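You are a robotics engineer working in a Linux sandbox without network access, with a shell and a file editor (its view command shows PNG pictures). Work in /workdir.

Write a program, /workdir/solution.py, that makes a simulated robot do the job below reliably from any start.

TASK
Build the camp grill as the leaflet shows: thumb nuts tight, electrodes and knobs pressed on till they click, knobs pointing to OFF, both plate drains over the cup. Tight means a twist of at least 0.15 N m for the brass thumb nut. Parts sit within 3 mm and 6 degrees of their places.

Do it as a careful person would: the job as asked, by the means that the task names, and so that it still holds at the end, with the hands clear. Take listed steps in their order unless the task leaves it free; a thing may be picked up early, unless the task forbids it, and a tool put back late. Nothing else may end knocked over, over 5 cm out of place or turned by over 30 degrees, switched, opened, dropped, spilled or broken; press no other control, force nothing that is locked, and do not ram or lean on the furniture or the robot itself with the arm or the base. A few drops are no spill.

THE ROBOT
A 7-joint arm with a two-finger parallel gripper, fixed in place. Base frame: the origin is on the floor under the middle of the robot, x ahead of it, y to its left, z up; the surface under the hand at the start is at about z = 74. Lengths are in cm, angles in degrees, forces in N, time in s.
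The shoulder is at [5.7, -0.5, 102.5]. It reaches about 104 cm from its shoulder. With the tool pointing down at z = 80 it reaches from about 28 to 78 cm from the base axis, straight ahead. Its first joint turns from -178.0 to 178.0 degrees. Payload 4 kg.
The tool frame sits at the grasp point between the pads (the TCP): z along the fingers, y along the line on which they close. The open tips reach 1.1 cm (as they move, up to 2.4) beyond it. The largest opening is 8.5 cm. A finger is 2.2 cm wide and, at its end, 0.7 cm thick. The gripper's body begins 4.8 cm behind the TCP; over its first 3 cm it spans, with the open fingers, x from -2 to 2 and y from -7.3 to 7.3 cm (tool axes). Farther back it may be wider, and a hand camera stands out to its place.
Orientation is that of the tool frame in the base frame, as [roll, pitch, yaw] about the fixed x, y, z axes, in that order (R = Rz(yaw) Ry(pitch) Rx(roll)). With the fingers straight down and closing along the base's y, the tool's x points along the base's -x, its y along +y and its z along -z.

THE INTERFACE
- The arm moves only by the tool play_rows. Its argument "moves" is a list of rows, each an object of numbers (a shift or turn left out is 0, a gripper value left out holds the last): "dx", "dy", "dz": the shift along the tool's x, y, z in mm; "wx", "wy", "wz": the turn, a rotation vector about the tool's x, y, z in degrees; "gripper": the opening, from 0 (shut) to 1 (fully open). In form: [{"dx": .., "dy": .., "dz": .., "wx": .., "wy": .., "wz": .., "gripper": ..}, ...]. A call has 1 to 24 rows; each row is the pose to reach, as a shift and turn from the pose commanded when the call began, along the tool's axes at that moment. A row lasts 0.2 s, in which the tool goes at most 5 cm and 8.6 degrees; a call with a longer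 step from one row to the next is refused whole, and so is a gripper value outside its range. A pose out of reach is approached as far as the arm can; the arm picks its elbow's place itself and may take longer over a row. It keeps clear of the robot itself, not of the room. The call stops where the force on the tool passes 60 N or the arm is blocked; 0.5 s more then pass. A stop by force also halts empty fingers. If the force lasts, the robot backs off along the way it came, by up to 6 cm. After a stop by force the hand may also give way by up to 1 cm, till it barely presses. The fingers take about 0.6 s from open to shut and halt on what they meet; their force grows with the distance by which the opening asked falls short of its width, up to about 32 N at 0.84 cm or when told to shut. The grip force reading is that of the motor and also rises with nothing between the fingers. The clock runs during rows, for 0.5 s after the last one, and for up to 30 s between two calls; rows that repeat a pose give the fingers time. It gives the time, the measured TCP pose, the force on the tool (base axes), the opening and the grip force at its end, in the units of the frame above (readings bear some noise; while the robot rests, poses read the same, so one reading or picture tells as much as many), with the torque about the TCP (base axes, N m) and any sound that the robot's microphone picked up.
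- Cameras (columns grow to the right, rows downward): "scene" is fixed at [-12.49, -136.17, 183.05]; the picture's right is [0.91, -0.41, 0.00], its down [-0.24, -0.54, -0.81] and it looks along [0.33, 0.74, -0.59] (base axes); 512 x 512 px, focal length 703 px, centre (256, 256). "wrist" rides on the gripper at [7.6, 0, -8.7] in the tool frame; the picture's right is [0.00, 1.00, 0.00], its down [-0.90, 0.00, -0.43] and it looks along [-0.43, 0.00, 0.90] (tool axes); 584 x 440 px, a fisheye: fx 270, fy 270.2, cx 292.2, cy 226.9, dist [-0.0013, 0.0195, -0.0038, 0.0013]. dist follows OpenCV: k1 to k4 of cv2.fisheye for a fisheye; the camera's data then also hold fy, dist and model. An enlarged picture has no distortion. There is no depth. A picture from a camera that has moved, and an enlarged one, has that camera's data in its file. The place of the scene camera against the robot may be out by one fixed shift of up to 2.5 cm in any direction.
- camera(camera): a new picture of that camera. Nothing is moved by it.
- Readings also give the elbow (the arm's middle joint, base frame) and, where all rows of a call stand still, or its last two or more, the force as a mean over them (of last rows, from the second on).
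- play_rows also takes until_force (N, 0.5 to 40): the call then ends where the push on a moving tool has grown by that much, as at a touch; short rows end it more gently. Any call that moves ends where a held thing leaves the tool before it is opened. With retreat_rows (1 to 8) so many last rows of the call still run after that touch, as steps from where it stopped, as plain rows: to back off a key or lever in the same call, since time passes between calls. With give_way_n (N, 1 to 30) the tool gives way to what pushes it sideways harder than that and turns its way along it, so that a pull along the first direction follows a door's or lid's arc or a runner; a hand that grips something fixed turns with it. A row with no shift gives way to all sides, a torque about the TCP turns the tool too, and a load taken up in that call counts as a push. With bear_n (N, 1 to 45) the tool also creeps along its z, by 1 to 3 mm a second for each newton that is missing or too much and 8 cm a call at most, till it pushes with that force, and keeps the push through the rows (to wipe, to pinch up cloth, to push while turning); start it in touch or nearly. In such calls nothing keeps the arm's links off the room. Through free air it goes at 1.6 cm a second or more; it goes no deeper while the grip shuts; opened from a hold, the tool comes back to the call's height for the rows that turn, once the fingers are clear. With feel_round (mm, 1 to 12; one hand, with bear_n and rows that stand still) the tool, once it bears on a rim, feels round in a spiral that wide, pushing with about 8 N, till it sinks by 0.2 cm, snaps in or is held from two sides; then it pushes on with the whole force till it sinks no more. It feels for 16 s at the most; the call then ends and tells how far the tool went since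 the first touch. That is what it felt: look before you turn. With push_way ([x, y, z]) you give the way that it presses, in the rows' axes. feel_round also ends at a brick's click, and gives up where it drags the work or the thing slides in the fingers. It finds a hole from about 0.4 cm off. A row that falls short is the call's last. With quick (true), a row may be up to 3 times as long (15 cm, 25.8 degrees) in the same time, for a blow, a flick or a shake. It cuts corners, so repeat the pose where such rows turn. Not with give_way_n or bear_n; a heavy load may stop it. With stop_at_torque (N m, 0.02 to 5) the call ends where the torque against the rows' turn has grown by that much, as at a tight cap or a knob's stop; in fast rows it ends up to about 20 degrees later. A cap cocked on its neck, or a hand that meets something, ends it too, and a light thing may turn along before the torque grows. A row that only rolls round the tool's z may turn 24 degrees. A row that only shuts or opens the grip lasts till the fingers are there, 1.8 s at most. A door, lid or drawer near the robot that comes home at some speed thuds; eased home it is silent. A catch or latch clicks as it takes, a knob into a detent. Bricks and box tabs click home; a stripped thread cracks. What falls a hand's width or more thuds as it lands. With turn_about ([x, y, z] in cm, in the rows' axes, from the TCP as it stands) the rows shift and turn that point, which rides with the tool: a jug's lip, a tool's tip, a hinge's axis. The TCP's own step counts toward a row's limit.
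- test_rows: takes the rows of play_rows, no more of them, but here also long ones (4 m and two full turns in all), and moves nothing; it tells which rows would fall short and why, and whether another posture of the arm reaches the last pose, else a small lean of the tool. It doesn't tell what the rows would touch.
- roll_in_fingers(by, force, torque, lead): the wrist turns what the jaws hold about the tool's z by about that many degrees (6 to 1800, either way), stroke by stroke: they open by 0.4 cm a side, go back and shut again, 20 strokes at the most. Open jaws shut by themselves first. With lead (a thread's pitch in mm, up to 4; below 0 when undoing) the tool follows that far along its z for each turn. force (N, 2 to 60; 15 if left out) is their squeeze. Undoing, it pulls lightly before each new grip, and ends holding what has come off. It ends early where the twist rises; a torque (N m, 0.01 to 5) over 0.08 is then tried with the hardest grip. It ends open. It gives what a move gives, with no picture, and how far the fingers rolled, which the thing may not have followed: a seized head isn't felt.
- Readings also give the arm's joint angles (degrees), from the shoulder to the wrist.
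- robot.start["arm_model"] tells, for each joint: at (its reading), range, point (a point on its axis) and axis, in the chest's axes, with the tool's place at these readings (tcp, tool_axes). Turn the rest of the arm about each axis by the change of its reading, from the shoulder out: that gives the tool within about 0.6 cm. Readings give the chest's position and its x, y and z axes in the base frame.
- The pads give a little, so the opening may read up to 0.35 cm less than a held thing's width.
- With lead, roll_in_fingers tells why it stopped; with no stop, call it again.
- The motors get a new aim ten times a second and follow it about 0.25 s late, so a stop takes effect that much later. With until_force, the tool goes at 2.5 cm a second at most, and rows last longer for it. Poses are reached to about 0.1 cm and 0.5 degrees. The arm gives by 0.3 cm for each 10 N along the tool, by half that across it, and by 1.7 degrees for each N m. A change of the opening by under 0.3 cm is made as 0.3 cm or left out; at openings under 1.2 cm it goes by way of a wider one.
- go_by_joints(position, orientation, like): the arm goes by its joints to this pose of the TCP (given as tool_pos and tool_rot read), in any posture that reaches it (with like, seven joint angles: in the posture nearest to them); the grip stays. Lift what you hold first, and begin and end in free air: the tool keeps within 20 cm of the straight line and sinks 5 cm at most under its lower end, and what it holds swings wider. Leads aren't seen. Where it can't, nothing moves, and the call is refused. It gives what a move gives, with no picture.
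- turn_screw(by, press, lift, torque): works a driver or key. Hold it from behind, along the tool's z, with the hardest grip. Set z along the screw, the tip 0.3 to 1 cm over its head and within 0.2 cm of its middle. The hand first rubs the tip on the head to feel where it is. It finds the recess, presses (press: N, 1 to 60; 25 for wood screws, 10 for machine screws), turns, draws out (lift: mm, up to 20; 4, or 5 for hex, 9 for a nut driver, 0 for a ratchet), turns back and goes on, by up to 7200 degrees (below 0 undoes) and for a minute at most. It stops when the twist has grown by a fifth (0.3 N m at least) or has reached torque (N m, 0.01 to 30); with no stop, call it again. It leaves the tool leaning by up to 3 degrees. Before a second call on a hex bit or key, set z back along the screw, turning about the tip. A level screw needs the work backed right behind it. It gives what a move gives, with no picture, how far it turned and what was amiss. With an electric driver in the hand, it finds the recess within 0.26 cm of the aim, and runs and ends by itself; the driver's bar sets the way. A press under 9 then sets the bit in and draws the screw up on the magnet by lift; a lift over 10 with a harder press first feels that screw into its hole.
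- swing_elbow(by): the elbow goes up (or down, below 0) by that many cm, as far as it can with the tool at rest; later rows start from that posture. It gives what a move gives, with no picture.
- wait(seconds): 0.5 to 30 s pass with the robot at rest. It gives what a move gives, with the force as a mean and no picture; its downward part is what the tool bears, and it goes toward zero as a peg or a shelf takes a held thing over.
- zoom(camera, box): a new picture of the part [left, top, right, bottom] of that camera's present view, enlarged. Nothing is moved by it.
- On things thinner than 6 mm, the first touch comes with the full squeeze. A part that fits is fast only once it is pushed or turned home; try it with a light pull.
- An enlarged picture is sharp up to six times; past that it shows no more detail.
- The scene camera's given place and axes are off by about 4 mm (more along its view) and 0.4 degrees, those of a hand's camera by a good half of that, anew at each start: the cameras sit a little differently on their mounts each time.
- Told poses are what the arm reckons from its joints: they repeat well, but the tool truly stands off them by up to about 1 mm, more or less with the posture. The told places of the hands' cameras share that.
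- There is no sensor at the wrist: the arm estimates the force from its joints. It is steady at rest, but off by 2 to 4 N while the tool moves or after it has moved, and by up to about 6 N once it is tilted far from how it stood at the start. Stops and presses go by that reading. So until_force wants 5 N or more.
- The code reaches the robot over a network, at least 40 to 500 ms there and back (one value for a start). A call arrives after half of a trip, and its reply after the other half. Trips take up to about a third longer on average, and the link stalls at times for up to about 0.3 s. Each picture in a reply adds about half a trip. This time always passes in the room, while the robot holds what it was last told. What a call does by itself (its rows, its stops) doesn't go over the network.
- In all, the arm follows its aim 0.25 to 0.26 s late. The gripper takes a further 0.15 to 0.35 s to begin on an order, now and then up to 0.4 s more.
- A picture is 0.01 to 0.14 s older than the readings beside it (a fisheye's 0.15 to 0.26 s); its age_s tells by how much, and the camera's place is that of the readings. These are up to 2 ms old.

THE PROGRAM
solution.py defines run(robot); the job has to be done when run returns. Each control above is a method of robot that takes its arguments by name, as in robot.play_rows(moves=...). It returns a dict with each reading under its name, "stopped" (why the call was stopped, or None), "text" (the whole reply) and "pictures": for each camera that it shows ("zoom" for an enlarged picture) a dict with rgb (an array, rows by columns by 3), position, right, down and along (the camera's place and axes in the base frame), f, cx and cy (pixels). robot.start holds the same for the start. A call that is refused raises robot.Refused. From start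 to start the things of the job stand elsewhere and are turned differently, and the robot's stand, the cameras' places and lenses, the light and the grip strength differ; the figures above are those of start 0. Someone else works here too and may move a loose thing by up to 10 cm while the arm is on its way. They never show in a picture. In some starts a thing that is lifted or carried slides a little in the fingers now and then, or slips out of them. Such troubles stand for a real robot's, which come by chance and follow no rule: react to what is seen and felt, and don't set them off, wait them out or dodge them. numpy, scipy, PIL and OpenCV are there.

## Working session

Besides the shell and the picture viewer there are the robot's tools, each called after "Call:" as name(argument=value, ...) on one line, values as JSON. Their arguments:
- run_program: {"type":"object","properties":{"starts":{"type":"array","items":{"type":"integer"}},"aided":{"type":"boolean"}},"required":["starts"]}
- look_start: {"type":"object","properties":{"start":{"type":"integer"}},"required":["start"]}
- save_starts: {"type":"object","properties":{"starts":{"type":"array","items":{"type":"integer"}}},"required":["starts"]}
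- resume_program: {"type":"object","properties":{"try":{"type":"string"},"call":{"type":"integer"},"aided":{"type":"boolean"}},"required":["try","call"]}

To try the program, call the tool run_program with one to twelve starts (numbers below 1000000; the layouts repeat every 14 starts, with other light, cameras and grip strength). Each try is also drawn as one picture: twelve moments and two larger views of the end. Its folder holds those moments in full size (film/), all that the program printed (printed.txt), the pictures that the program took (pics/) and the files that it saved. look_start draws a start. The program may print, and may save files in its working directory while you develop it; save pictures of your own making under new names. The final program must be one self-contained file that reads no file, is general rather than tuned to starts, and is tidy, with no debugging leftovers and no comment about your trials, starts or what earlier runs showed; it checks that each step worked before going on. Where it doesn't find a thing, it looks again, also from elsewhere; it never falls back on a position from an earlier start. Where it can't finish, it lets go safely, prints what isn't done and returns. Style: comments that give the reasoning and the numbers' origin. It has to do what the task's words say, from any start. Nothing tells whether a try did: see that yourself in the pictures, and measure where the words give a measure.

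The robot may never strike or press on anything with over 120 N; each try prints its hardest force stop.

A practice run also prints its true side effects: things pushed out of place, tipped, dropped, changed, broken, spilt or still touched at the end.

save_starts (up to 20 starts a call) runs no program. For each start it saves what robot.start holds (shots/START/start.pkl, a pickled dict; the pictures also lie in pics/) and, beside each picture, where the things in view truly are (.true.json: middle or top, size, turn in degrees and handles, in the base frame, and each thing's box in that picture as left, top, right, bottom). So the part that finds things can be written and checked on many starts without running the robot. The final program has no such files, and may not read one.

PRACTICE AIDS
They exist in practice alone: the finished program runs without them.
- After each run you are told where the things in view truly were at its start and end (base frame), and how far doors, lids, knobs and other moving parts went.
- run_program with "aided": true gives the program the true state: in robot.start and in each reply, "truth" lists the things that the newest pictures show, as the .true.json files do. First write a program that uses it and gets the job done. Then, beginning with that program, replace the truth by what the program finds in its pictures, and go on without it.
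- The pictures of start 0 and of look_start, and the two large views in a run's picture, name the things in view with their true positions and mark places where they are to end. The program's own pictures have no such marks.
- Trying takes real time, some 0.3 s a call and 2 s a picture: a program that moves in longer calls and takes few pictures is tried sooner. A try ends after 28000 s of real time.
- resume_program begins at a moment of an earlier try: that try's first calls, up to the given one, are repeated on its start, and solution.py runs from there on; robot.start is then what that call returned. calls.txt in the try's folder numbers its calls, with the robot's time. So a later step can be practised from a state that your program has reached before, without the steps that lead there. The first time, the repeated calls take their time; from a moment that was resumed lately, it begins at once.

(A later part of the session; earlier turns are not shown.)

```bash
cd /workdir && cat src/i_job.py
```

```text
# ---------------------------------------------------------------- getting about, and looking

def calibrate(shape, T, pictures):
    """Finds the wrist camera's error on its mount, along with the pose of a shape seen with the hand turned several ways."""
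    freedom = np.diag([0.3, 0.3, 0.3, 0, 0, 1])[[0, 1, 2, 5]]
    spread = np.r_[np.ones(4), [0.15] * 3, [0.2] * 3]  # the mount is off by some 2.5 mm and 0.25 degrees in all
    mount, so_far = np.eye(4), np.zeros(10)
    for width in (6, 4, 2.5, 1.6, 1.3, 1.3):
        pivot = apply(T, shape.middle)
        found = [Edges(shape, T, picture, 0.5, 1500) for picture in pictures]
        jacobians = [np.c_[e.motion(pivot) @ freedom.T, -e.motion(e.picture.eye) @ in_axes(e.picture.pose, np.eye(6)).T] for e in found]
        step = settle(found, jacobians, spread, 0 * spread, so_far, (width, width, 0.8 * width, 0.8 * width))
        so_far += step
        T, mount = moved(T, step[:4] @ freedom, pivot), mount @ moved(np.eye(4), step[4:], np.zeros(3))
        for picture in pictures:
            picture.mount = mount
    return T, mount


def around(points, margin):
    """The corners of an upright box round these points."""
    points = np.reshape(points, (-1, 3))
    return np.array(list(itertools.product(*zip(points.min(0) - margin, points.max(0) + margin))))


TABLE = 74.0  # the table's height as told, used until it is measured
WHOLE_TABLE = (-40, -100), (120, 110)
# What a part may be mistaken for from afar: itself with its ends swapped, or a burner on the table for one in its cradle.
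DOUBLES = {'electrode': [turned(np.eye(4), rot(EY, 180), 0.9 * EZ)], 'knob': [flat_pose(0, 0, 0, 180)],
           'burner': [pose(rot(EX, 4 * s), 0.58 * s * EZ) for s in (-1, 1)],
           **{kind: [flat_pose(0, 1.23, 0, 180)] for kind in ('flat plate', 'ribbed plate')}}


class Scout:
    """Moves the hand about the table, with or without a load, and keeps the picture of the world up to date."""

    def __init__(self, robot):
        self.arm = Arm(robot)
        self.model = self.arm.model
        self.mishaps = Trouble, robot.Refused, ValueError  # the last comes from fits to pictures that show too little
        self.world = None
        self.held = self.in_hand = None  # the part in the fingers, and its pose in the tool's frame

    def load(self):
        return np.zeros((0, 3)) if self.held is None else apply(self.in_hand, thing_cloud(self.held.kind))

    def hover(self, T, opening, least=HOVER):
        """The pose over T at which the hand and its load are 1.5 cm clear of all that is below."""
        points = np.r_[WRIST_CLOUD, finger_cloud(round(opening, 1)), self.load()]
        return shifted(T, EZ * max(least, min(14, 1.6 - self.world.relief(self.held).above(apply(T, points), 1.6))))

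    def in_reach(self, T):
        """T itself, or else the nearest pose at its height that the arm can take."""
        outward = towards(heading(T[:3, 3] - self.model.column))
        poses = [shifted(T, by * outward) for by in sorted(range(-12, 7), key=abs)]
        return next((other for other in poses if self.model.ease(other) > 0), T)

    def travel(self, T, opening=None):
        path = route(self.model, self.world.relief(self.held), self.arm.pose, self.in_reach(T), max(self.arm.width, opening or 0), self.load())
        self.arm.follow(path, 1.0 if self.held is None else 0.5, opening)
        self.arm.raise_elbow()

    def rise(self, least):
        """Straight up till the hand is clear, as far as the arm reaches."""
        poses = [between(self.arm.pose, self.hover(self.arm.pose, self.arm.width, least), t) for t in np.linspace(1, 0, 15)]
        self.arm.go(next((T for T in poses if self.model.ease(T) > -5), poses[-1]), 0.4, strict=False)

    def swing(self, polar):
        """A move by the joints, high over all that stands on the table; a wide one is split, as it has to stay near a straight line."""
        here = self.model.polar(self.arm.pose)
        for v in np.linspace(here, polar, int(abs(polar[0] - here[0]) / 70) + 2)[1:]:
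            for further in (0, 7, 14):  # with the elbow further ahead there is more room round the robot's own stand
                try:
                    self.arm.reset(self.model.from_polar(v + (0, further, 0, 0, 0, 0)))
                    break
                except self.arm.robot.Refused:
                    log('refused', v, further, sys.exc_info()[1])
                    continue

    def stand_by(self):
        """To a high pose with the elbow well ahead; with the elbow over the shoulder, rows of poses can wind the first joint to its stop."""
        self.swing([self.model.polar(self.arm.pose)[0], 48, TABLE + 30, 0, 0, 0])

    def locate(self, thing, T, pictures, freedom, pivot=None):
        """Fits a thing to fresh pictures, minding that the hand and the things near it hide some of it."""
        if self.held:
            self.held.pose = self.arm.pose @ self.in_hand
        others = [(other.shape, other.pose, 0.03) for other in self.world.things
                  if other not in thing.parts and np.linalg.norm((other.middle - T[:3, 3])[:2]) < 15 + other.shape.radius]
        for picture in pictures:
            picture.blockers[1:] = others
        return fit(thing.shape, T, pictures, freedom, pivot)

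    def locate_widening(self, thing, T, pictures, freedoms, pivot=None, good=0.45):
        """Tries the wider of two freedoms only where the narrow one fits poorly; in a good fit half or more of the edges show."""
        narrow = self.locate(thing, T, pictures, freedoms[0], pivot)
        wide = self.locate(thing, T, pictures, freedoms[1], pivot) if narrow[1] < good else narrow
        return wide if wide[1] > narrow[1] + 0.05 else narrow

    def pictures_of(self, thing):
        """A close picture from where the hand is. A guard is edge on from there, so a second one is taken from its side."""
        pictures = [self.arm.look(around(thing.corners, 1.5 if 'plate' in thing.kind else 0.8))]
        if 'guard' in thing.kind:
            side = thing.pose[:3, 1] * np.sign(thing.pose[:2, 1] @ (self.model.column - thing.middle)[:2])
            self.travel(self.hover(shifted(self.arm.pose, 7 * side * [1, 1, 0]), self.arm.width, 0))
            pictures.append(self.arm.look(around(thing.corners, 0.8)))
        return pictures

    def sweep(self, middle):
        """Eight pictures in a fan round this bearing, by turns of the near and of the far half of the table."""
        pictures = []
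        for i, bearing in enumerate(np.linspace(-63, 63, 8) * (1 if self.model.polar(self.arm.pose)[0] < middle else -1)):
            self.swing([middle + bearing, *((38, TABLE + 33, 0, 0), (52, TABLE + 33, 0, -25))[i % 2], 0])
            pictures.append(self.arm.look())
        return pictures

    def survey(self):
        """Finds the box, calibrates the camera on it, and lists the kit."""
        arm, start = self.arm, self.arm.robot.start
        pictures = [Picture(data) for data in start['pictures'].values()]
        first = Overview(pictures, *WHOLE_TABLE, TABLE, wood_colour(pictures[:1])).candidates('box', 1)
        here = self.model.polar(arm.pose)
        middle = heading(first[0][1][:3, 3] - self.model.column) if first else here[0]
        self.swing([here[0], 42, TABLE + 36, 0, 0, 70 * np.sign(start['joint angles'][6])])
        pictures = []
        for bearing in (middle, middle + 27, middle - 27):
            pictures += self.sweep(bearing)
            wood = wood_colour(pictures)
            score, box = (recognise(Overview(pictures, *WHOLE_TABLE, TABLE, wood), 'box', 1) or [(0, None)])[0]
            if score > LIKELY['box']:
                break
        else:
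            raise Trouble('the fire box is not to be seen')
        box.pose = fit(box.shape, box.pose, best_views(pictures, box, 4), np.diag([0.4, 0.4, 0.8, 0, 0, 1])[[0, 1, 2, 5]])[0]
        self.calibrate(box)
        for picture in pictures:
            picture.mount = arm.mount
        overview = Overview(pictures, *WHOLE_TABLE, box.pose[2, 3], wood)
        self.world = World(box, wood, overview)
        self.world.take_stock(overview)
        self.stand_by()

    def calibrate(self, box):
        arm, middle, pictures = self.arm, apply(box.pose, (0, 0, 5)), []
        bearing = heading(middle - self.model.column)
        for turn, lean in ((-120, 0), (0, -25), (120, 0), (0, 0)):
            R = rot(EZ, bearing) @ rot(EY, lean) @ hand_down(turn)
            eye = middle - (36 if lean else 33) * R @ rot(EY, -12) @ EZ  # 12 degrees off the tool's axis is the middle of the free view
            self.swing(self.model.polar(pose(R, eye - R @ arm.camera[:3, 3])))
            pictures.append(arm.look(box.corners))
        box.pose = fit(box.shape, box.pose, pictures, on_table(0.3, 1))[0]
        box.pose, arm.mount = calibrate(box.shape, box.pose, pictures)
        # The pads stand about 1 mm off the told pose, and it is they that have to meet the parts.
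        arm.grip(3.0)
        pads = pads_shape(arm.width)
        picture = arm.look(apply(arm.pose, pads.corners))
        picture.blockers = []
        T, shown = fit(pads, arm.pose, [picture], np.diag([0.2, 0.2, 0.2, 0, 0, 0])[:3], keep=lambda p: (p[:, 0] > 0.6) | (abs(p[:, 1]) < 1.75))
        if shown > 0.3:
            # Along the fingers, though, it is the camera that is in doubt, as it has seen the box only from above.
            deep = (inv(arm.told) @ T)[2, 3]
            arm.mount, box.pose = shifted(arm.mount, -deep * arm.camera[2, :3]), shifted(box.pose, deep * EZ)
            arm.aim = T @ flat_pose(0, 0, -deep)
            arm.offset = inv(arm.told) @ arm.aim
        log('mount', arm.mount[:3, 3], rotvec(arm.mount), 'pads', arm.offset[:3, 3], shown, 'box', box.pose[:3, 3], heading(box.pose[:3, 0]))

    def views(self, point, span):
        """Three pictures of all within `span` of a point: from over it and from either side, and the closer the smaller the span."""
        bearing, reach = self.model.polar(pose(hand_down(0), point))[:2]
        radius, pictures = np.clip(reach - 7, 28, 62), []
        for side in (-1, 0, 1):
            T = self.model.from_polar([bearing + side * np.degrees((4 + 0.4 * span) / (radius + 7)), radius, point[2] + 5 + 0.9 * span, 0,
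                                       -np.clip(1.2 * (reach - radius), 0, 40), 0])
            self.travel(self.hover(T, FULL_OPENING, 0), FULL_OPENING)
            pictures.append(self.arm.look(np.concatenate([circle(*point[:2], point[2] + z, span) for z in (-1, 2)])))
        return pictures

    def examine(self, thing, span=1.5):
        """Finds how a part lies that may lie any way, from three close pictures; if it is not there, it is struck off."""
        world = self.world
        pictures = self.views(thing.middle, thing.shape.radius + span)
        world.lose(thing)
        evidence, seen = (search(thing.kind, pictures, world, thing.middle, span, thing.pose) or [(0, thing)])[0]
        log('examine', thing.kind, evidence, seen.middle, seen.middle - thing.middle, 'tilt', angle(seen.pose[:3, 2], EZ))
        # A part scores 0.3 or more, even half hidden, and clutter about 0.1; where a look or a grab came to nothing, more is asked.
        if evidence < 0.2 + 0.06 * world.doubt(seen):
            world.misses.append(thing.middle)
            raise Trouble(f'the {thing.kind} is not where it was')
        thing.pose = steadied(seen)
        world.things.append(thing)

    def look_round(self, kind, point):
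        """The likeliest few places of a part within about 15 cm of a point."""
        point, likely = np.r_[point[:2], self.world.level + 1], []
        for evidence, thing in search(kind, self.views(point, 17), self.world, point, 15):
            log('wide', kind, point[:2], evidence, thing.middle)
            if evidence > 0.09 + 0.15 * self.world.doubt(thing) and all(np.linalg.norm(thing.middle - other.middle) > 2 for other in likely):
                likely.append(thing)
        return likely[:3]

    def look_over(self, kind, aside):
        """Takes stock of the whole table again, from other places than before; returns what is new of a kind."""
        world, known = self.world, self.world.all(kind)
        self.travel(self.model.from_polar([self.model.polar(self.arm.pose)[0], 46, TABLE + 33, 0, 0, 0]), FULL_OPENING)
        pictures = self.sweep(heading(world.box.middle - self.model.column) + aside)
        self.stand_by()
        world.take_stock(Overview(pictures, *WHOLE_TABLE, world.level, world.wood))
        new = [thing for thing in world.all(kind) if thing not in known]
        world.things = [thing for thing in world.things if thing not in new]
        return new

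    def muster(self, kind):
        """Hunts while a part of this kind is missing: patch by patch, ever further from where it was lost, and twice over the whole table."""
        world = self.world
        patches = [world.lost.get(kind, world.box.middle)]
        distances = np.linalg.norm((world.bare - patches[0])[:, :2], axis=1)
        for i in np.argsort(distances) if world.lacks(kind) else ():
            if np.linalg.norm((patches - world.bare[i])[:, :2], axis=1).min() > min(24, 10 + distances[i] / 4):
                patches.append(world.bare[i])
        looks = [(self.look_round, patch) for patch in patches]
        first = int(kind in world.lost)
        for look, where in looks[:first] + [(self.look_over, 9)] + looks[first:8] + [(self.look_over, -9)] + looks[8:]:
            for thing in (self.attempt(look, kind, where) or []) if world.lacks(kind) else ():
                if world.lacks(kind):
                    thing.fallen, thing.mishaps = True, world.doubt(thing)
                    world.things.append(thing)
                    self.attempt(self.examine, thing)
        if world.lacks(kind):
            raise Trouble(f'a {kind} is not to be found')

    def attempt(self, look, *arguments):
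        """Takes a look that may come to nothing."""
        try:
            return look(*arguments)
        except self.mishaps:
            log('no luck', sys.exc_info()[1])
            return None

    def find_box(self):
        box = self.world.box
        pictures = self.views(box.middle, 22)
        for score, seen in recognise(Overview(pictures, box.middle - 32, box.middle + 32, self.world.level, self.world.wood), 'box', 1):
            log('box again', score, (seen.pose - box.pose)[:3, 3])
            if score > LIKELY['box']:
                self.world.shift(box, fit(self.world.assembly(box).shape, seen.pose, pictures, on_table(0.4, 2))[0])

    def inspect(self, thing):
        """Looks closely at a thing where it is thought to rest, and corrects its pose."""
        world, pictures = self.world, self.pictures_of(thing)
        freedom, starts = thing.freedom(0.35, 10 if thing.shape.radius < 3 else 2), [thing.pose]
        if thing.middle[2] < world.level + 1.8:
            doubles = [thing.pose @ T for T in DOUBLES.get(thing.kind, ())]
            starts += [T for T in doubles if 0.5 < apply(T, thing.shape.middle)[2] - world.level < 1.8]
< truncated lines 256-413 >
...ne picture tells depth only by size, to about 1 mm; the height at which the part was taken is better known.
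        twist, lean = np.array(TWIST.get(thing.kind, (1, 3, 0.7))), np.hypot(*(self.move.start @ self.move.grasp.pose)[:2, 2])
        spreads = [0.2, 0.04, deeper + 0.1 * lean, *twist], [0.6, 0.08, 0.4, *3 * twist]
        T, shown = self.locate_widening(thing, arm.pose @ self.in_hand, [picture], [in_axes(arm.pose, np.diag(x)) for x in spreads],
                                        apply(arm.pose, pinch), 0.75 if thing.kind in GUARDS else 0.45)
        log('in hand', apply(inv(arm.pose) @ T @ inv(self.in_hand), pinch) - pinch, rotvec(inv(arm.pose) @ T @ inv(self.in_hand)), shown, self.sag)
        if shown > 0.25:
            self.in_hand = inv(arm.pose) @ T

    def tool_for(self, place, above=0.0):
        return shifted(place @ inv(self.in_hand), above * EZ)

    def let_go(self, aside=np.zeros(3)):
        arm, thing = self.arm, self.held
        thing.pose, self.held = arm.pose @ self.in_hand, None
        arm.grip(arm.width + self.move.grasp.gap - self.move.grasp.width)
        if aside.any():
            arm.go(shifted(arm.pose, aside), 0.2)
        self.rise(4)

    def seat(self, place, base):
        """Lowers the held part into its place; where it lands on a rim, it measures again and tries a little to one side."""
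        arm, kind = self.arm, self.held.kind
        (entry, proud), local = SEATING[kind], inv(base.pose) @ place
        # Right over its slot, a guard would hide the clips. It also comes in higher, as it may have slid down the 2 cm of the pads
        # that hold it, which does not show edge on.
        outward = (kind in GUARDS) * (1.8 * EZ + 2.5 * place[:3, 1] * np.sign(place[:2, 1] @ (place[:2, 3] - base.middle[:2])))
        clear, beyond = entry + 0.5 + outward[2], 0.5 if base.kind == 'block' else 0.8
        for attempt, nudge in enumerate(NUDGES):
            arm.touch(shifted(self.tool_for(place, entry + 0.8), outward), 8)
            picture = arm.look(around(np.r_[self.held_points(), apply(place, self.held.shape.corners)], 1.5))
            self.weigh_up(picture, 0.1 if attempt else 0.015)
            place = self.sight(base, local, picture)
            aim = place @ flat_pose(*nudge, 0)
            arm.go(self.tool_for(aim, clear), 0.2)
            log('aim', nudge, (arm.pose - self.tool_for(aim))[:3, 3], rotvec(arm.pose @ inv(self.tool_for(aim))))
            arm.clicked = False
            height = arm.touch(self.tool_for(aim, -beyond), 5, 0.25) - beyond
            borne = arm.reply['stopped'] and height > 0.15 - beyond
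            log('landed', height, (arm.pose - self.tool_for(aim))[:2, 3], brief(arm))
            # A small part is held right over its hole, so it stands the push with which the hand feels round for that.
            if kind in PEGS and proud < height < entry + 0.35:
                arm.play([arm.aim] * 2, bear_n=9, feel_round=3, push_way=(-arm.aim[2, :3]).tolist())
                log('felt', (arm.pose - self.tool_for(aim))[:3, 3], brief(arm), arm.reply['text'].splitlines()[-1])
                height = (arm.pose - self.tool_for(aim))[2, 3]
                aim = shifted(aim, (arm.pose - self.tool_for(aim))[:3, 3] * (1, 1, 0))
            if height < proud and (borne or base.kind == 'block'):
                return aim
            arm.go(shifted(arm.aim, (clear - height) * EZ), 0.2)
        raise Trouble(f'the {kind} does not go into its place')

    def press_home(self):
        """Presses ever harder till the catch is heard; push fits take up to 30 N."""
        arm = self.arm
        for force in (10, 15, 21, 30):
            if not arm.clicked:
                start = arm.aim
                if not arm.push(shifted(start, -1.6 * EZ), force, 0.12):
                    arm.go(start, 0.1)
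                log('press', force, brief(arm))
        return arm.clicked

    def screw_on(self):
        """Runs the nut down in half turns till it is tight."""
        arm, nut = self.arm, self.held
        nut.pose, self.held = arm.pose @ self.in_hand, None
        centred = pose(hand_down(heading(arm.pose[:3, 0])), nut.pose[:3, 3] + (tip(2.1) + 0.95) * EZ)
        first = self.model.polar(centred)[5] - 90  # half turns from here lie in the middle of the last joint's range
        rolled = total = 0.0

        def roll(by, lead=0.0, **options):
            # Faster than 11 degrees a row, the last joint lags and the elbow swings out to make up for it.
            nonlocal rolled
            turns = np.linspace(0, by, int(abs(by) / 11) + 2)[1:]
            rows = [arm.aim @ flat_pose(0, 0, lead * turn / 360, turn) for turn in turns]
            goal = centred @ flat_pose(0, 0, PITCH * total / 360, rolled + by)
            stopped = arm.play(rows + [goal] * 2 * (lead == 0), **options)['stopped']
            rolled += by + wrap(heading((inv(goal) @ arm.pose)[:3, 0]))
            return stopped

        def resists():
            # The twist reading is too rough for 0.15 N m. But the lobes wedge the pads apart only from 0.25 N m on,
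            # even in a weak grip, and that shows plainly in the opening.
            widths = [arm.width]
            while len(widths) < 4 or (len(widths) < 9 and np.ptp(widths[-4:]) > 0.04):
                roll(8, PITCH)
                widths.append(arm.width)
                log('probe', brief(arm))
                if widths[-1] > min(widths) + 0.1:
                    return True
            return False

        while total < 3600:  # the thread has six turns
            arm.grip(3.2)
            roll(60 * round((first - rolled) / 60))  # back by whole lobes
            arm.grip(0)
            before = rolled
            stopped = roll(180, PITCH, stop_at_torque=0.25)
            log('stroke', total + rolled - before, brief(arm), arm.reply['joint angles'][2], (arm.pose - centred)[:3, 3])
            if (stopped or total > 1700) and resists():
                log('tight', total + rolled - before)
                arm.grip(3.2)
                self.rise(4)
                return True
            total += rolled - before
            nut.pose[2, 3] = arm.pose[2, 3] - tip(2.1) - 0.95
        raise Trouble('the nut does not get tight')

    def bring(self):
        """Carries the held part to the end of its move and sets it down there, still holding it."""
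        arm, (_, _, place, base) = self.arm, self.move
        self.travel(self.hover(self.tool_for(place), arm.width, 4))
        if base is None:
            arm.touch(self.tool_for(place, 1.2))
            self.weigh_up(arm.look(around(self.held_points(), 0.8)))
            arm.touch(self.tool_for(place, 1.0), 6, 0.1)
            arm.touch(self.tool_for(place, -0.15), 5, 0.25)
        else:
            self.move = self.move._replace(end=self.seat(place, base))

    def sits(self, thing, local):
        """Checks by eye that a part that was let go has stayed in its place."""
        self.travel(self.hover(self.arm.pose, FULL_OPENING, 0), FULL_OPENING)
        pictures = self.pictures_of(thing)
        goal = self.sight(self.world.box, local, pictures[-1])
        spread = np.diag([0.2, 0.2, 0.25, 3, 3, 2])
        T, shown = self.locate_widening(thing, goal, pictures, [spread, 3 * spread])
        thing.pose = self.world.box.pose @ local @ inv(goal) @ T
        log('check', thing.kind, (inv(goal) @ T)[:3, 3], rotvec(inv(goal) @ T), shown)
        if shown < 0.22:
            raise Trouble(f'the {thing.kind} has not stayed in its place')
        # The black sheets are seen less exactly; but a guard that misses a clip is 2 cm high at that end, and a plate on its foot 0.8 cm.
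        risen = (apply(T, thing.shape.corners) - apply(goal, thing.shape.corners))[:, 2]
        if thing.kind in GUARDS:
            return near(goal, T, 1.1, 7) and abs(risen.mean()) < 0.55
        return near(goal, T, 0.6, 4) and risen.max() < 0.62 if 'plate' in thing.kind else near(goal, T, 0.33, 5)

    def stands(self, guard, local):
        """The same check for a guard, which is also stood up if it has toppled across the 2 mm of play in its clips.

        Toppled, its middle is nearly 3 mm out. Jaws that stop just short of its faces bring its top back over its foot.
        """
        for _ in range(4):
            if not self.sits(guard, local):
                return False
            if angle(guard.pose[:3, 2], EZ) < 2.8:
                break
            end, lean = self.world.box.pose @ local, guard.pose[:3, 2] * (1, 1, 0)
            T = shifted(end @ self.move.grasp.pose, 7 * (EZ - end[:3, 2]) - 0.07 * unit(lean))
            self.travel(self.hover(T, FULL_OPENING, 4), 2.6)
            if self.arm.touch(T) < 0.3:
                self.arm.grip(0.45)
                log('stood', brief(self.arm))
                self.arm.grip(2.6)
            self.rise(4)
        return True

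    def fit_part(self, thing, place):
        """Brings a part to its place in the grill, in as many moves as that takes, and fastens it."""
        world = self.world
        for _ in range(8):
            goal = world.box.pose @ place
            (self.take_fallen if thing.fallen else self.take)(thing, goal)
            local = inv(world.box.pose) @ self.move.end
            # A part that is on its stud, socket or stem from an earlier try may be fast there already.
            fast = not self.lift()
            if not fast:
                self.bring()
            elif thing.kind not in PEGS or np.linalg.norm((thing.pose - goal)[:3, 3]) > 1.2:
                self.let_go()
                raise Trouble(f'the {thing.kind} is stuck')
            elif thing.kind == 'knob':  # it has left OFF, and its stem with it
                self.arm.go(self.tool_for(self.move.end), 0.1)
            end, base = self.move[2:]
            if base is world.box and thing.kind == 'nut':
                done = self.screw_on()
            else:
                done = fast or base is world.box and (thing.kind not in PEGS or self.press_home())
                self.let_go(-RUN_UP * self.arm.pose[:3, 2] * (thing.fallen and base is None))
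            thing.pose = shifted(end, (base.pose[2, 3] + BLOCK_TOP - end[2, 3]) * EZ) if base and base.kind == 'block' else end
            thing.fallen &= base is None
            if done and (thing.kind in ('nut', 'electrode') or (self.stands if thing.kind in GUARDS else self.sits)(thing, local)):
                thing.placed = True
                return
        raise Trouble(f'the {thing.kind} will not stay in its place')

    # ---- the guards' rack

    def slide(self, rack, move):
        """Drags the rack over the table by a cheek, with the guards that stand in it."""
        self.move, rack.pose = move, move.start
        self.travel(self.hover(rack.pose @ move.grasp.pose, FULL_OPENING), FULL_OPENING)
        self.inspect(rack)
        self.rack_home = rack.pose if self.rack_home is None else self.rack_home
        start, back = rack.pose, -0.8 * rack.pose[:3, 1]  # the fingers come down short of the guard, which leans
        self.close_on(rack, move.grasp, back)
        short = self.arm.touch(self.tool_for(move.end, 0.15), 15)
        log('slid', short, brief(self.arm))
        self.let_go(back)
        end, rack.pose = rack.pose, start
        self.world.shift(rack, flat_pose(*end[:2, 3], self.world.level, heading(end[:3, 0])))
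        if short > 1.5:
            raise Trouble('the rack met something on its way')

    def return_rack(self):
        rack = self.target = self.world.all('rack')[0]
        for _ in range(4):
            self.slide(rack, way_home(self.world, self.model, rack, self.rack_home))
            self.inspect(rack)
            if any(near(rack.pose @ T, self.rack_home, 2, 10) for T in HALF_TURNS):
                return
        raise Trouble('the rack does not get back to its place')

    # ---- the steps, and what to do when one goes wrong

    def free_hand(self):
        """Returns a held part to where it was taken from, or else lowers it onto what is below; then backs off."""
        arm = self.arm
        if arm.holding and self.held:
            try:
                self.move = self.move._replace(end=self.move.start, base=None)
                self.lift()
                self.bring()
            except self.mishaps:
                if arm.holding:
                    arm.touch(shifted(arm.pose, (self.world.level - self.held_points()[:, 2].min()) * EZ))
        if self.held and arm.holding:
            self.let_go()
        elif self.held:
            self.held.pose = arm.pose @ self.in_hand
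            if self.held.kind in KIT:
                self.world.lose(self.held)
            self.held = None
        arm.grip(max(arm.width + 0.9, 2.2))
        self.rise(HOVER)
        if abs(arm.reply['joint angles'][2]) > 50 or self.model.ease(arm.pose) < 0:
            self.rise(TABLE + 30 - arm.pose[2, 3])
            self.stand_by()

    def persist(self, kinds, action, *arguments):
        """Carries out an action on parts of these kinds; after a mishap it frees the hand, looks again and starts afresh."""
        world = self.world
        for tries_left in reversed(range(TRIES)):
            for kind in kinds:
                self.muster(kind)
            self.target, doubt = None, world.doubt(world.box)
            try:
                return action(*arguments)
            except self.mishaps:
                log('TROUBLE', sys.exc_info()[1], brief(self.arm))
                if not tries_left:
                    raise
                self.attempt(self.free_hand)
                if self.target:
                    self.target.fallen, self.target.mishaps = True, self.target.mishaps + 1
                if world.doubt(world.box) > doubt:
                    self.attempt(self.find_box)

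    def fill_one(self, places):
        """Fits a part to one of these places, and strikes that off."""
        world = self.world
        pairs = pair_up(world, self.model, places)
        # A guard can only be drawn out straight up, so a rack beyond that reach is slid nearer.
        if any(cost >= 99 and thing in world.racked() for cost, thing, _ in pairs) and not any(thing.fallen for _, thing, _ in pairs):
            rack = world.all('rack')[0]
            self.slide(rack, nearer_place(world, self.model, rack, world.racked()))
            pairs = pair_up(world, self.model, places)

        def rank(pair):
            # A fallen part may be in the way. Else the easiest goes first and makes room for its neighbour; but only the first plate
            # has both side walls free, and the long guard is best carried while the others are not yet up.
            cost, thing, _ = pair
            return not thing.fallen, cost >= 99, thing.kind != 'back guard', -cost if 'plate' in thing.kind else cost

        _, self.target, i = min(pairs, key=rank)
        self.fit_part(self.target, places[i][1])
        del places[i]
```

```bash
cd /workdir && sed -n 254,416p src/i_job.py
```

```text
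            doubles = [thing.pose @ T for T in DOUBLES.get(thing.kind, ())]
            starts += [T for T in doubles if 0.5 < apply(T, thing.shape.middle)[2] - world.level < 1.8]
        elif thing.kind in PEGS:
            freedom = np.r_[freedom, [(0, 0, 0.2, 0, 0, 0)]]
        fits = [self.locate(thing, T, pictures, freedom) for T in starts]
        # A plate's outline is nearly the same both ways round, so its drain lip has to decide.
        signs = [signs_shown(Thing(thing.kind, T), coloured(pictures, world.wood)) if 'plate' in thing.kind else 1 for T, _ in fits]
        T, shown = fits[np.argmax(np.multiply(signs, [shown for _, shown in fits]))]
        log('fits', [shown for _, shown in fits], signs)
        log('inspect', thing.kind, (T - thing.pose)[:3, 3], rotvec(T @ inv(thing.pose)), shown)
        # A thing that has been found again in the same place is there, however faint its edges.
        if shown < (0.22 if world.doubt(thing) else 0.35):
            world.misses.append(thing.middle)
            raise Trouble(f'the {thing.kind} is not where it was')
        thing.pose = T
        # A full cradle hardly shows from afar; but a burner that lies high tells where it is, but for which of two notches.
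        if thing.kind == 'burner' and 1.2 < thing.middle[2] - world.level < 1.8:
            world.things = [other for other in world.things if other.kind != 'cradle']
            cradle = Thing('cradle', flat_pose(*T[:2, 3], world.level, heading(T[:3, 0])))
            fits = [self.locate(cradle, cradle.pose @ flat_pose(x, -1.66, 0), pictures, on_table(0.15, 0.5)) for x in (-2.5, 2.5)]
            log('cradle', [(T[:2, 3], shown) for T, shown in fits])
            cradle.pose = max(fits, key=lambda x: x[1])[0]
            world.things.append(cradle)

    def sight(self, base, local, picture):
        """Measures the box or the block round a place on it, with the arm as it stands now; returns where that place is."""
        place = base.pose @ local
        spreads = (0.15, 0.15, 0.05, 0, 0, 0.15 if base.kind == 'box' else 1.5), (0.7, 0.7, 0.05, 0, 0, 2.5)
        narrow, wide = (np.diag(x)[[0, 1, 2, 5]] for x in spreads)
        # With so many parallel edges, even a wrong fit may reach 0.55.
        T, shown = self.locate_widening(self.world.assembly(base), base.pose, [picture], [narrow, wide], place[:3, 3], 0.65)
        log('sight', (T @ local - place)[:3, 3], rotvec(inv(base.pose) @ T)[2], shown)
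        if shown < 0.22:
            self.world.misses.append(base.middle)
            raise Trouble(f'the {base.kind} is not where it was')
        if not near(T @ local, place, 0.3, 1):  # more than the arm's own errors: it has been pushed
            self.world.shift(base, T)
        # The parts have some play in the box, so the last word is with its own edges.
        return self.locate(base, T, [picture], 0.5 * narrow, place[:3, 3])[0] @ local


# ---------------------------------------------------------------- the job

# For each part: how far over its place it first meets the box, and the most by which it may stand proud once it is in.
# Nuts rest on their thread, and electrodes and knobs on their catch; each limit lies half way to the lowest wrong landing.
# A guard that has entered its clips may be askew in the fingers, and rights itself once it is let go.
SEATING = {'burner': (1.6, 0.35), 'nut': (1.2, 0.95), 'electrode': (1.3, 0.6), 'tent': (0.6, 0.3), 'knob': (1.4, 0.85), 'cup': (2.1, 0.6),
           'flat plate': (0.8, 0.4), 'ribbed plate': (0.8, 0.4), 'back guard': (2.0, 1.6), 'side guard': (2.0, 1.6)}
# The fits have about 1 mm of play a side, so aims 1.2 mm apart cannot all miss.
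NUDGES = [(0, 0)] * 2 + [tuple(r * towards(a)[:2]) for r, turns in ((0.12, (90, 270, 0, 180)), (0.22, range(45, 405, 45))) for a in turns]
PEGS = ('nut', 'electrode', 'knob')
PITCH = 0.08  # of the studs' M5 thread
TRIES = 10
# How far a part may be turned in the fingers about the tool's axes (degrees): the pads fix two of the turns of most.
TWIST = {'burner': (1, 3, 0.7), 'nut': (1, 3, 6), 'flat plate': (4, 2, 0.5), 'ribbed plate': (4, 2, 0.5),
         'back guard': (0.4, 0.7, 0.4), 'side guard': (0.4, 0.7, 0.4)}


class Job(Scout):
    def __init__(self, robot):
        super().__init__(robot)
        self.move = None  # the move under way
        self.target = None  # the part that it is for
        self.rack_home = None  # where the guards' rack stood, if it had to be moved
        self.sag = 0.0

    # ---- taking

    def close_on(self, thing, grasp, aside=np.zeros(3)):
        """Comes down round a thing, or else to one side of it and then in, and grips it."""
        arm, T = self.arm, thing.pose @ grasp.pose
        self.travel(self.hover(shifted(T, aside), FULL_OPENING, HOVER - aside[2]), grasp.gap)
        # A heavy plate needs the whole height of its wall in the grip: there the pads go on till they touch.
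        deeper, way = 0.5 * ('plate' in thing.kind), unit(-aside) if aside.any() else -EZ
        short = arm.touch(shifted(T, aside)) if aside.any() else 0
        if short < 0.3:
            short = arm.touch(shifted(T, deeper * way)) - deeper
        log('down', short, (arm.pose - T)[:3, 3])
        if short > 0.3:
            raise Trouble(f'the fingers met something on their way to the {thing.kind}')
        missed_by = (inv(arm.pose) @ T)[:3, 3] * (1, 0, 1)
        arm.grip(0)
        log('width', arm.width, arm.reply['gripper_force'])
        if abs(arm.width - grasp.width) > min(0.2 + 0.1 * grasp.width, 0.45, 0.7 * grasp.width if arm.width < grasp.width else 1):
            self.world.misses += [thing.middle] * (arm.width < 0.1)
            raise Trouble(f'the fingers missed the {thing.kind}')
        arm.holding, self.held, self.in_hand, self.sag = arm.width, thing, shifted(inv(grasp.pose), missed_by), 0.0

    def take(self, thing, goal):
        """Picks a thing up for the first move toward its goal."""
        seen_from = None
        for _ in range(3):
            moves = plan(self.world, self.model, thing, goal)[1]
            if not moves:
                raise Trouble(f'the hand cannot get at the {thing.kind}')
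            self.move, thing.pose = moves[0], moves[0].start
            T = thing.pose @ self.move.grasp.pose
            if seen_from is not None and near(T, seen_from, 2, 20):
                break
            log('take', thing.kind, [GRASPS[thing.kind].index(m.grasp) for m in moves], self.model.polar(T), '->', self.model.polar(self.move.end @ self.move.grasp.pose))
            self.travel(self.hover(T, FULL_OPENING), FULL_OPENING)
            seen_from = T
            self.inspect(thing)
        self.close_on(thing, self.move.grasp)

    def draw(self, thing, path, opening, share):
        """Presses on a thing and draws it along by about a share of the hand's way; returns how far it may then be from its pose."""
        arm = self.arm
        self.travel(self.hover(path[0], opening, 4), opening)
        arm.touch(shifted(path[0], -EZ), 6, 0.3)
        start = arm.pose
        arm.drag(path)
        log('drawn', opening, self.model.polar(path[0]), (path[-1] - path[0])[:3, 3], rotvec(path[-1] @ inv(path[0])), 'got', (arm.pose - start)[:3, 3], rotvec(arm.pose @ inv(start)), brief(arm))
        thing.pose, thing.mishaps = between(thing.pose, arm.pose @ inv(start) @ thing.pose, share), thing.mishaps + 1
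        self.rise(4)
        return 1.5 + (1.05 - share) * np.linalg.norm((arm.pose - start)[:2, 3])

    def take_fallen(self, thing, goal):
        """Picks up a part that may lie any way; one that the hand cannot get round is first drawn into the open."""
        world, span = self.world, 1.5
        for _ in range(9 if thing.kind in GUARDS else 4):
            self.examine(thing, span)
            moves = plan(world, self.model, thing, goal)[1] or righting(world, self.model, thing)
            if moves:
                self.move, thing.pose = moves[0], moves[0].start
                T = thing.pose @ self.move.grasp.pose
                log('take fallen', thing.kind, type(self.move.grasp).__name__, self.move.grasp.width, self.model.polar(T), '->', self.model.polar(self.move.end @ self.move.grasp.pose), 'tilt', angle(self.move.end[:3, 2], EZ))
                return self.close_on(thing, self.move.grasp, -RUN_UP * T[:3, 2])
            path = tow(world, self.model, thing, goal)
            span = self.draw(thing, path, FULL_OPENING, 1.0) if path else self.draw(thing, shove(world, self.model, thing), 0.0, 0.5)
        raise Trouble(f'the hand cannot get at the {thing.kind}')

    def lift(self):
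        """Lifts the held part clear; returns False if it does not give to a light pull."""
        heavy = 'plate' in self.held.kind  # a plate weighs 5 N
        start = self.arm.aim
        if self.arm.touch(shifted(start, 1.5 * EZ), 14 if heavy else 8, 0.4) > 0.6:
            self.arm.touch(start)
            return False
        self.rise(1.5)
        if heavy:
            self.weigh_up(self.arm.look(self.held_points()))
            self.rise(0)
        return True

    # ---- bringing

    def held_points(self):
        return apply(self.arm.pose @ self.in_hand, self.held.shape.corners)

    def weigh_up(self, picture, deeper=0.015):
        """Measures how the held part sits in the fingers: it may have slid along the pads, or turned between them."""
        thing, arm = self.held, self.arm
        pinch = np.array([0, 0, tip(arm.holding) - 0.8])
        if 'plate' in thing.kind:
            # A plate sags till its wall, 1.55 cm of which is in the grip, has wedged the pads apart.
            sag = np.degrees(max(0, arm.width - arm.holding) / 1.45)
            side = np.sign(apply(self.in_hand, thing.shape.middle)[1])
            self.in_hand, self.sag = turned(self.in_hand, rot(EX, side * (sag - self.sag)), pinch), sag
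        # One picture tells depth only by size, to about 1 mm; the height at which the part was taken is better known.
        twist, lean = np.array(TWIST.get(thing.kind, (1, 3, 0.7))), np.hypot(*(self.move.start @ self.move.grasp.pose)[:2, 2])
        spreads = [0.2, 0.04, deeper + 0.1 * lean, *twist], [0.6, 0.08, 0.4, *3 * twist]
        T, shown = self.locate_widening(thing, arm.pose @ self.in_hand, [picture], [in_axes(arm.pose, np.diag(x)) for x in spreads],
```

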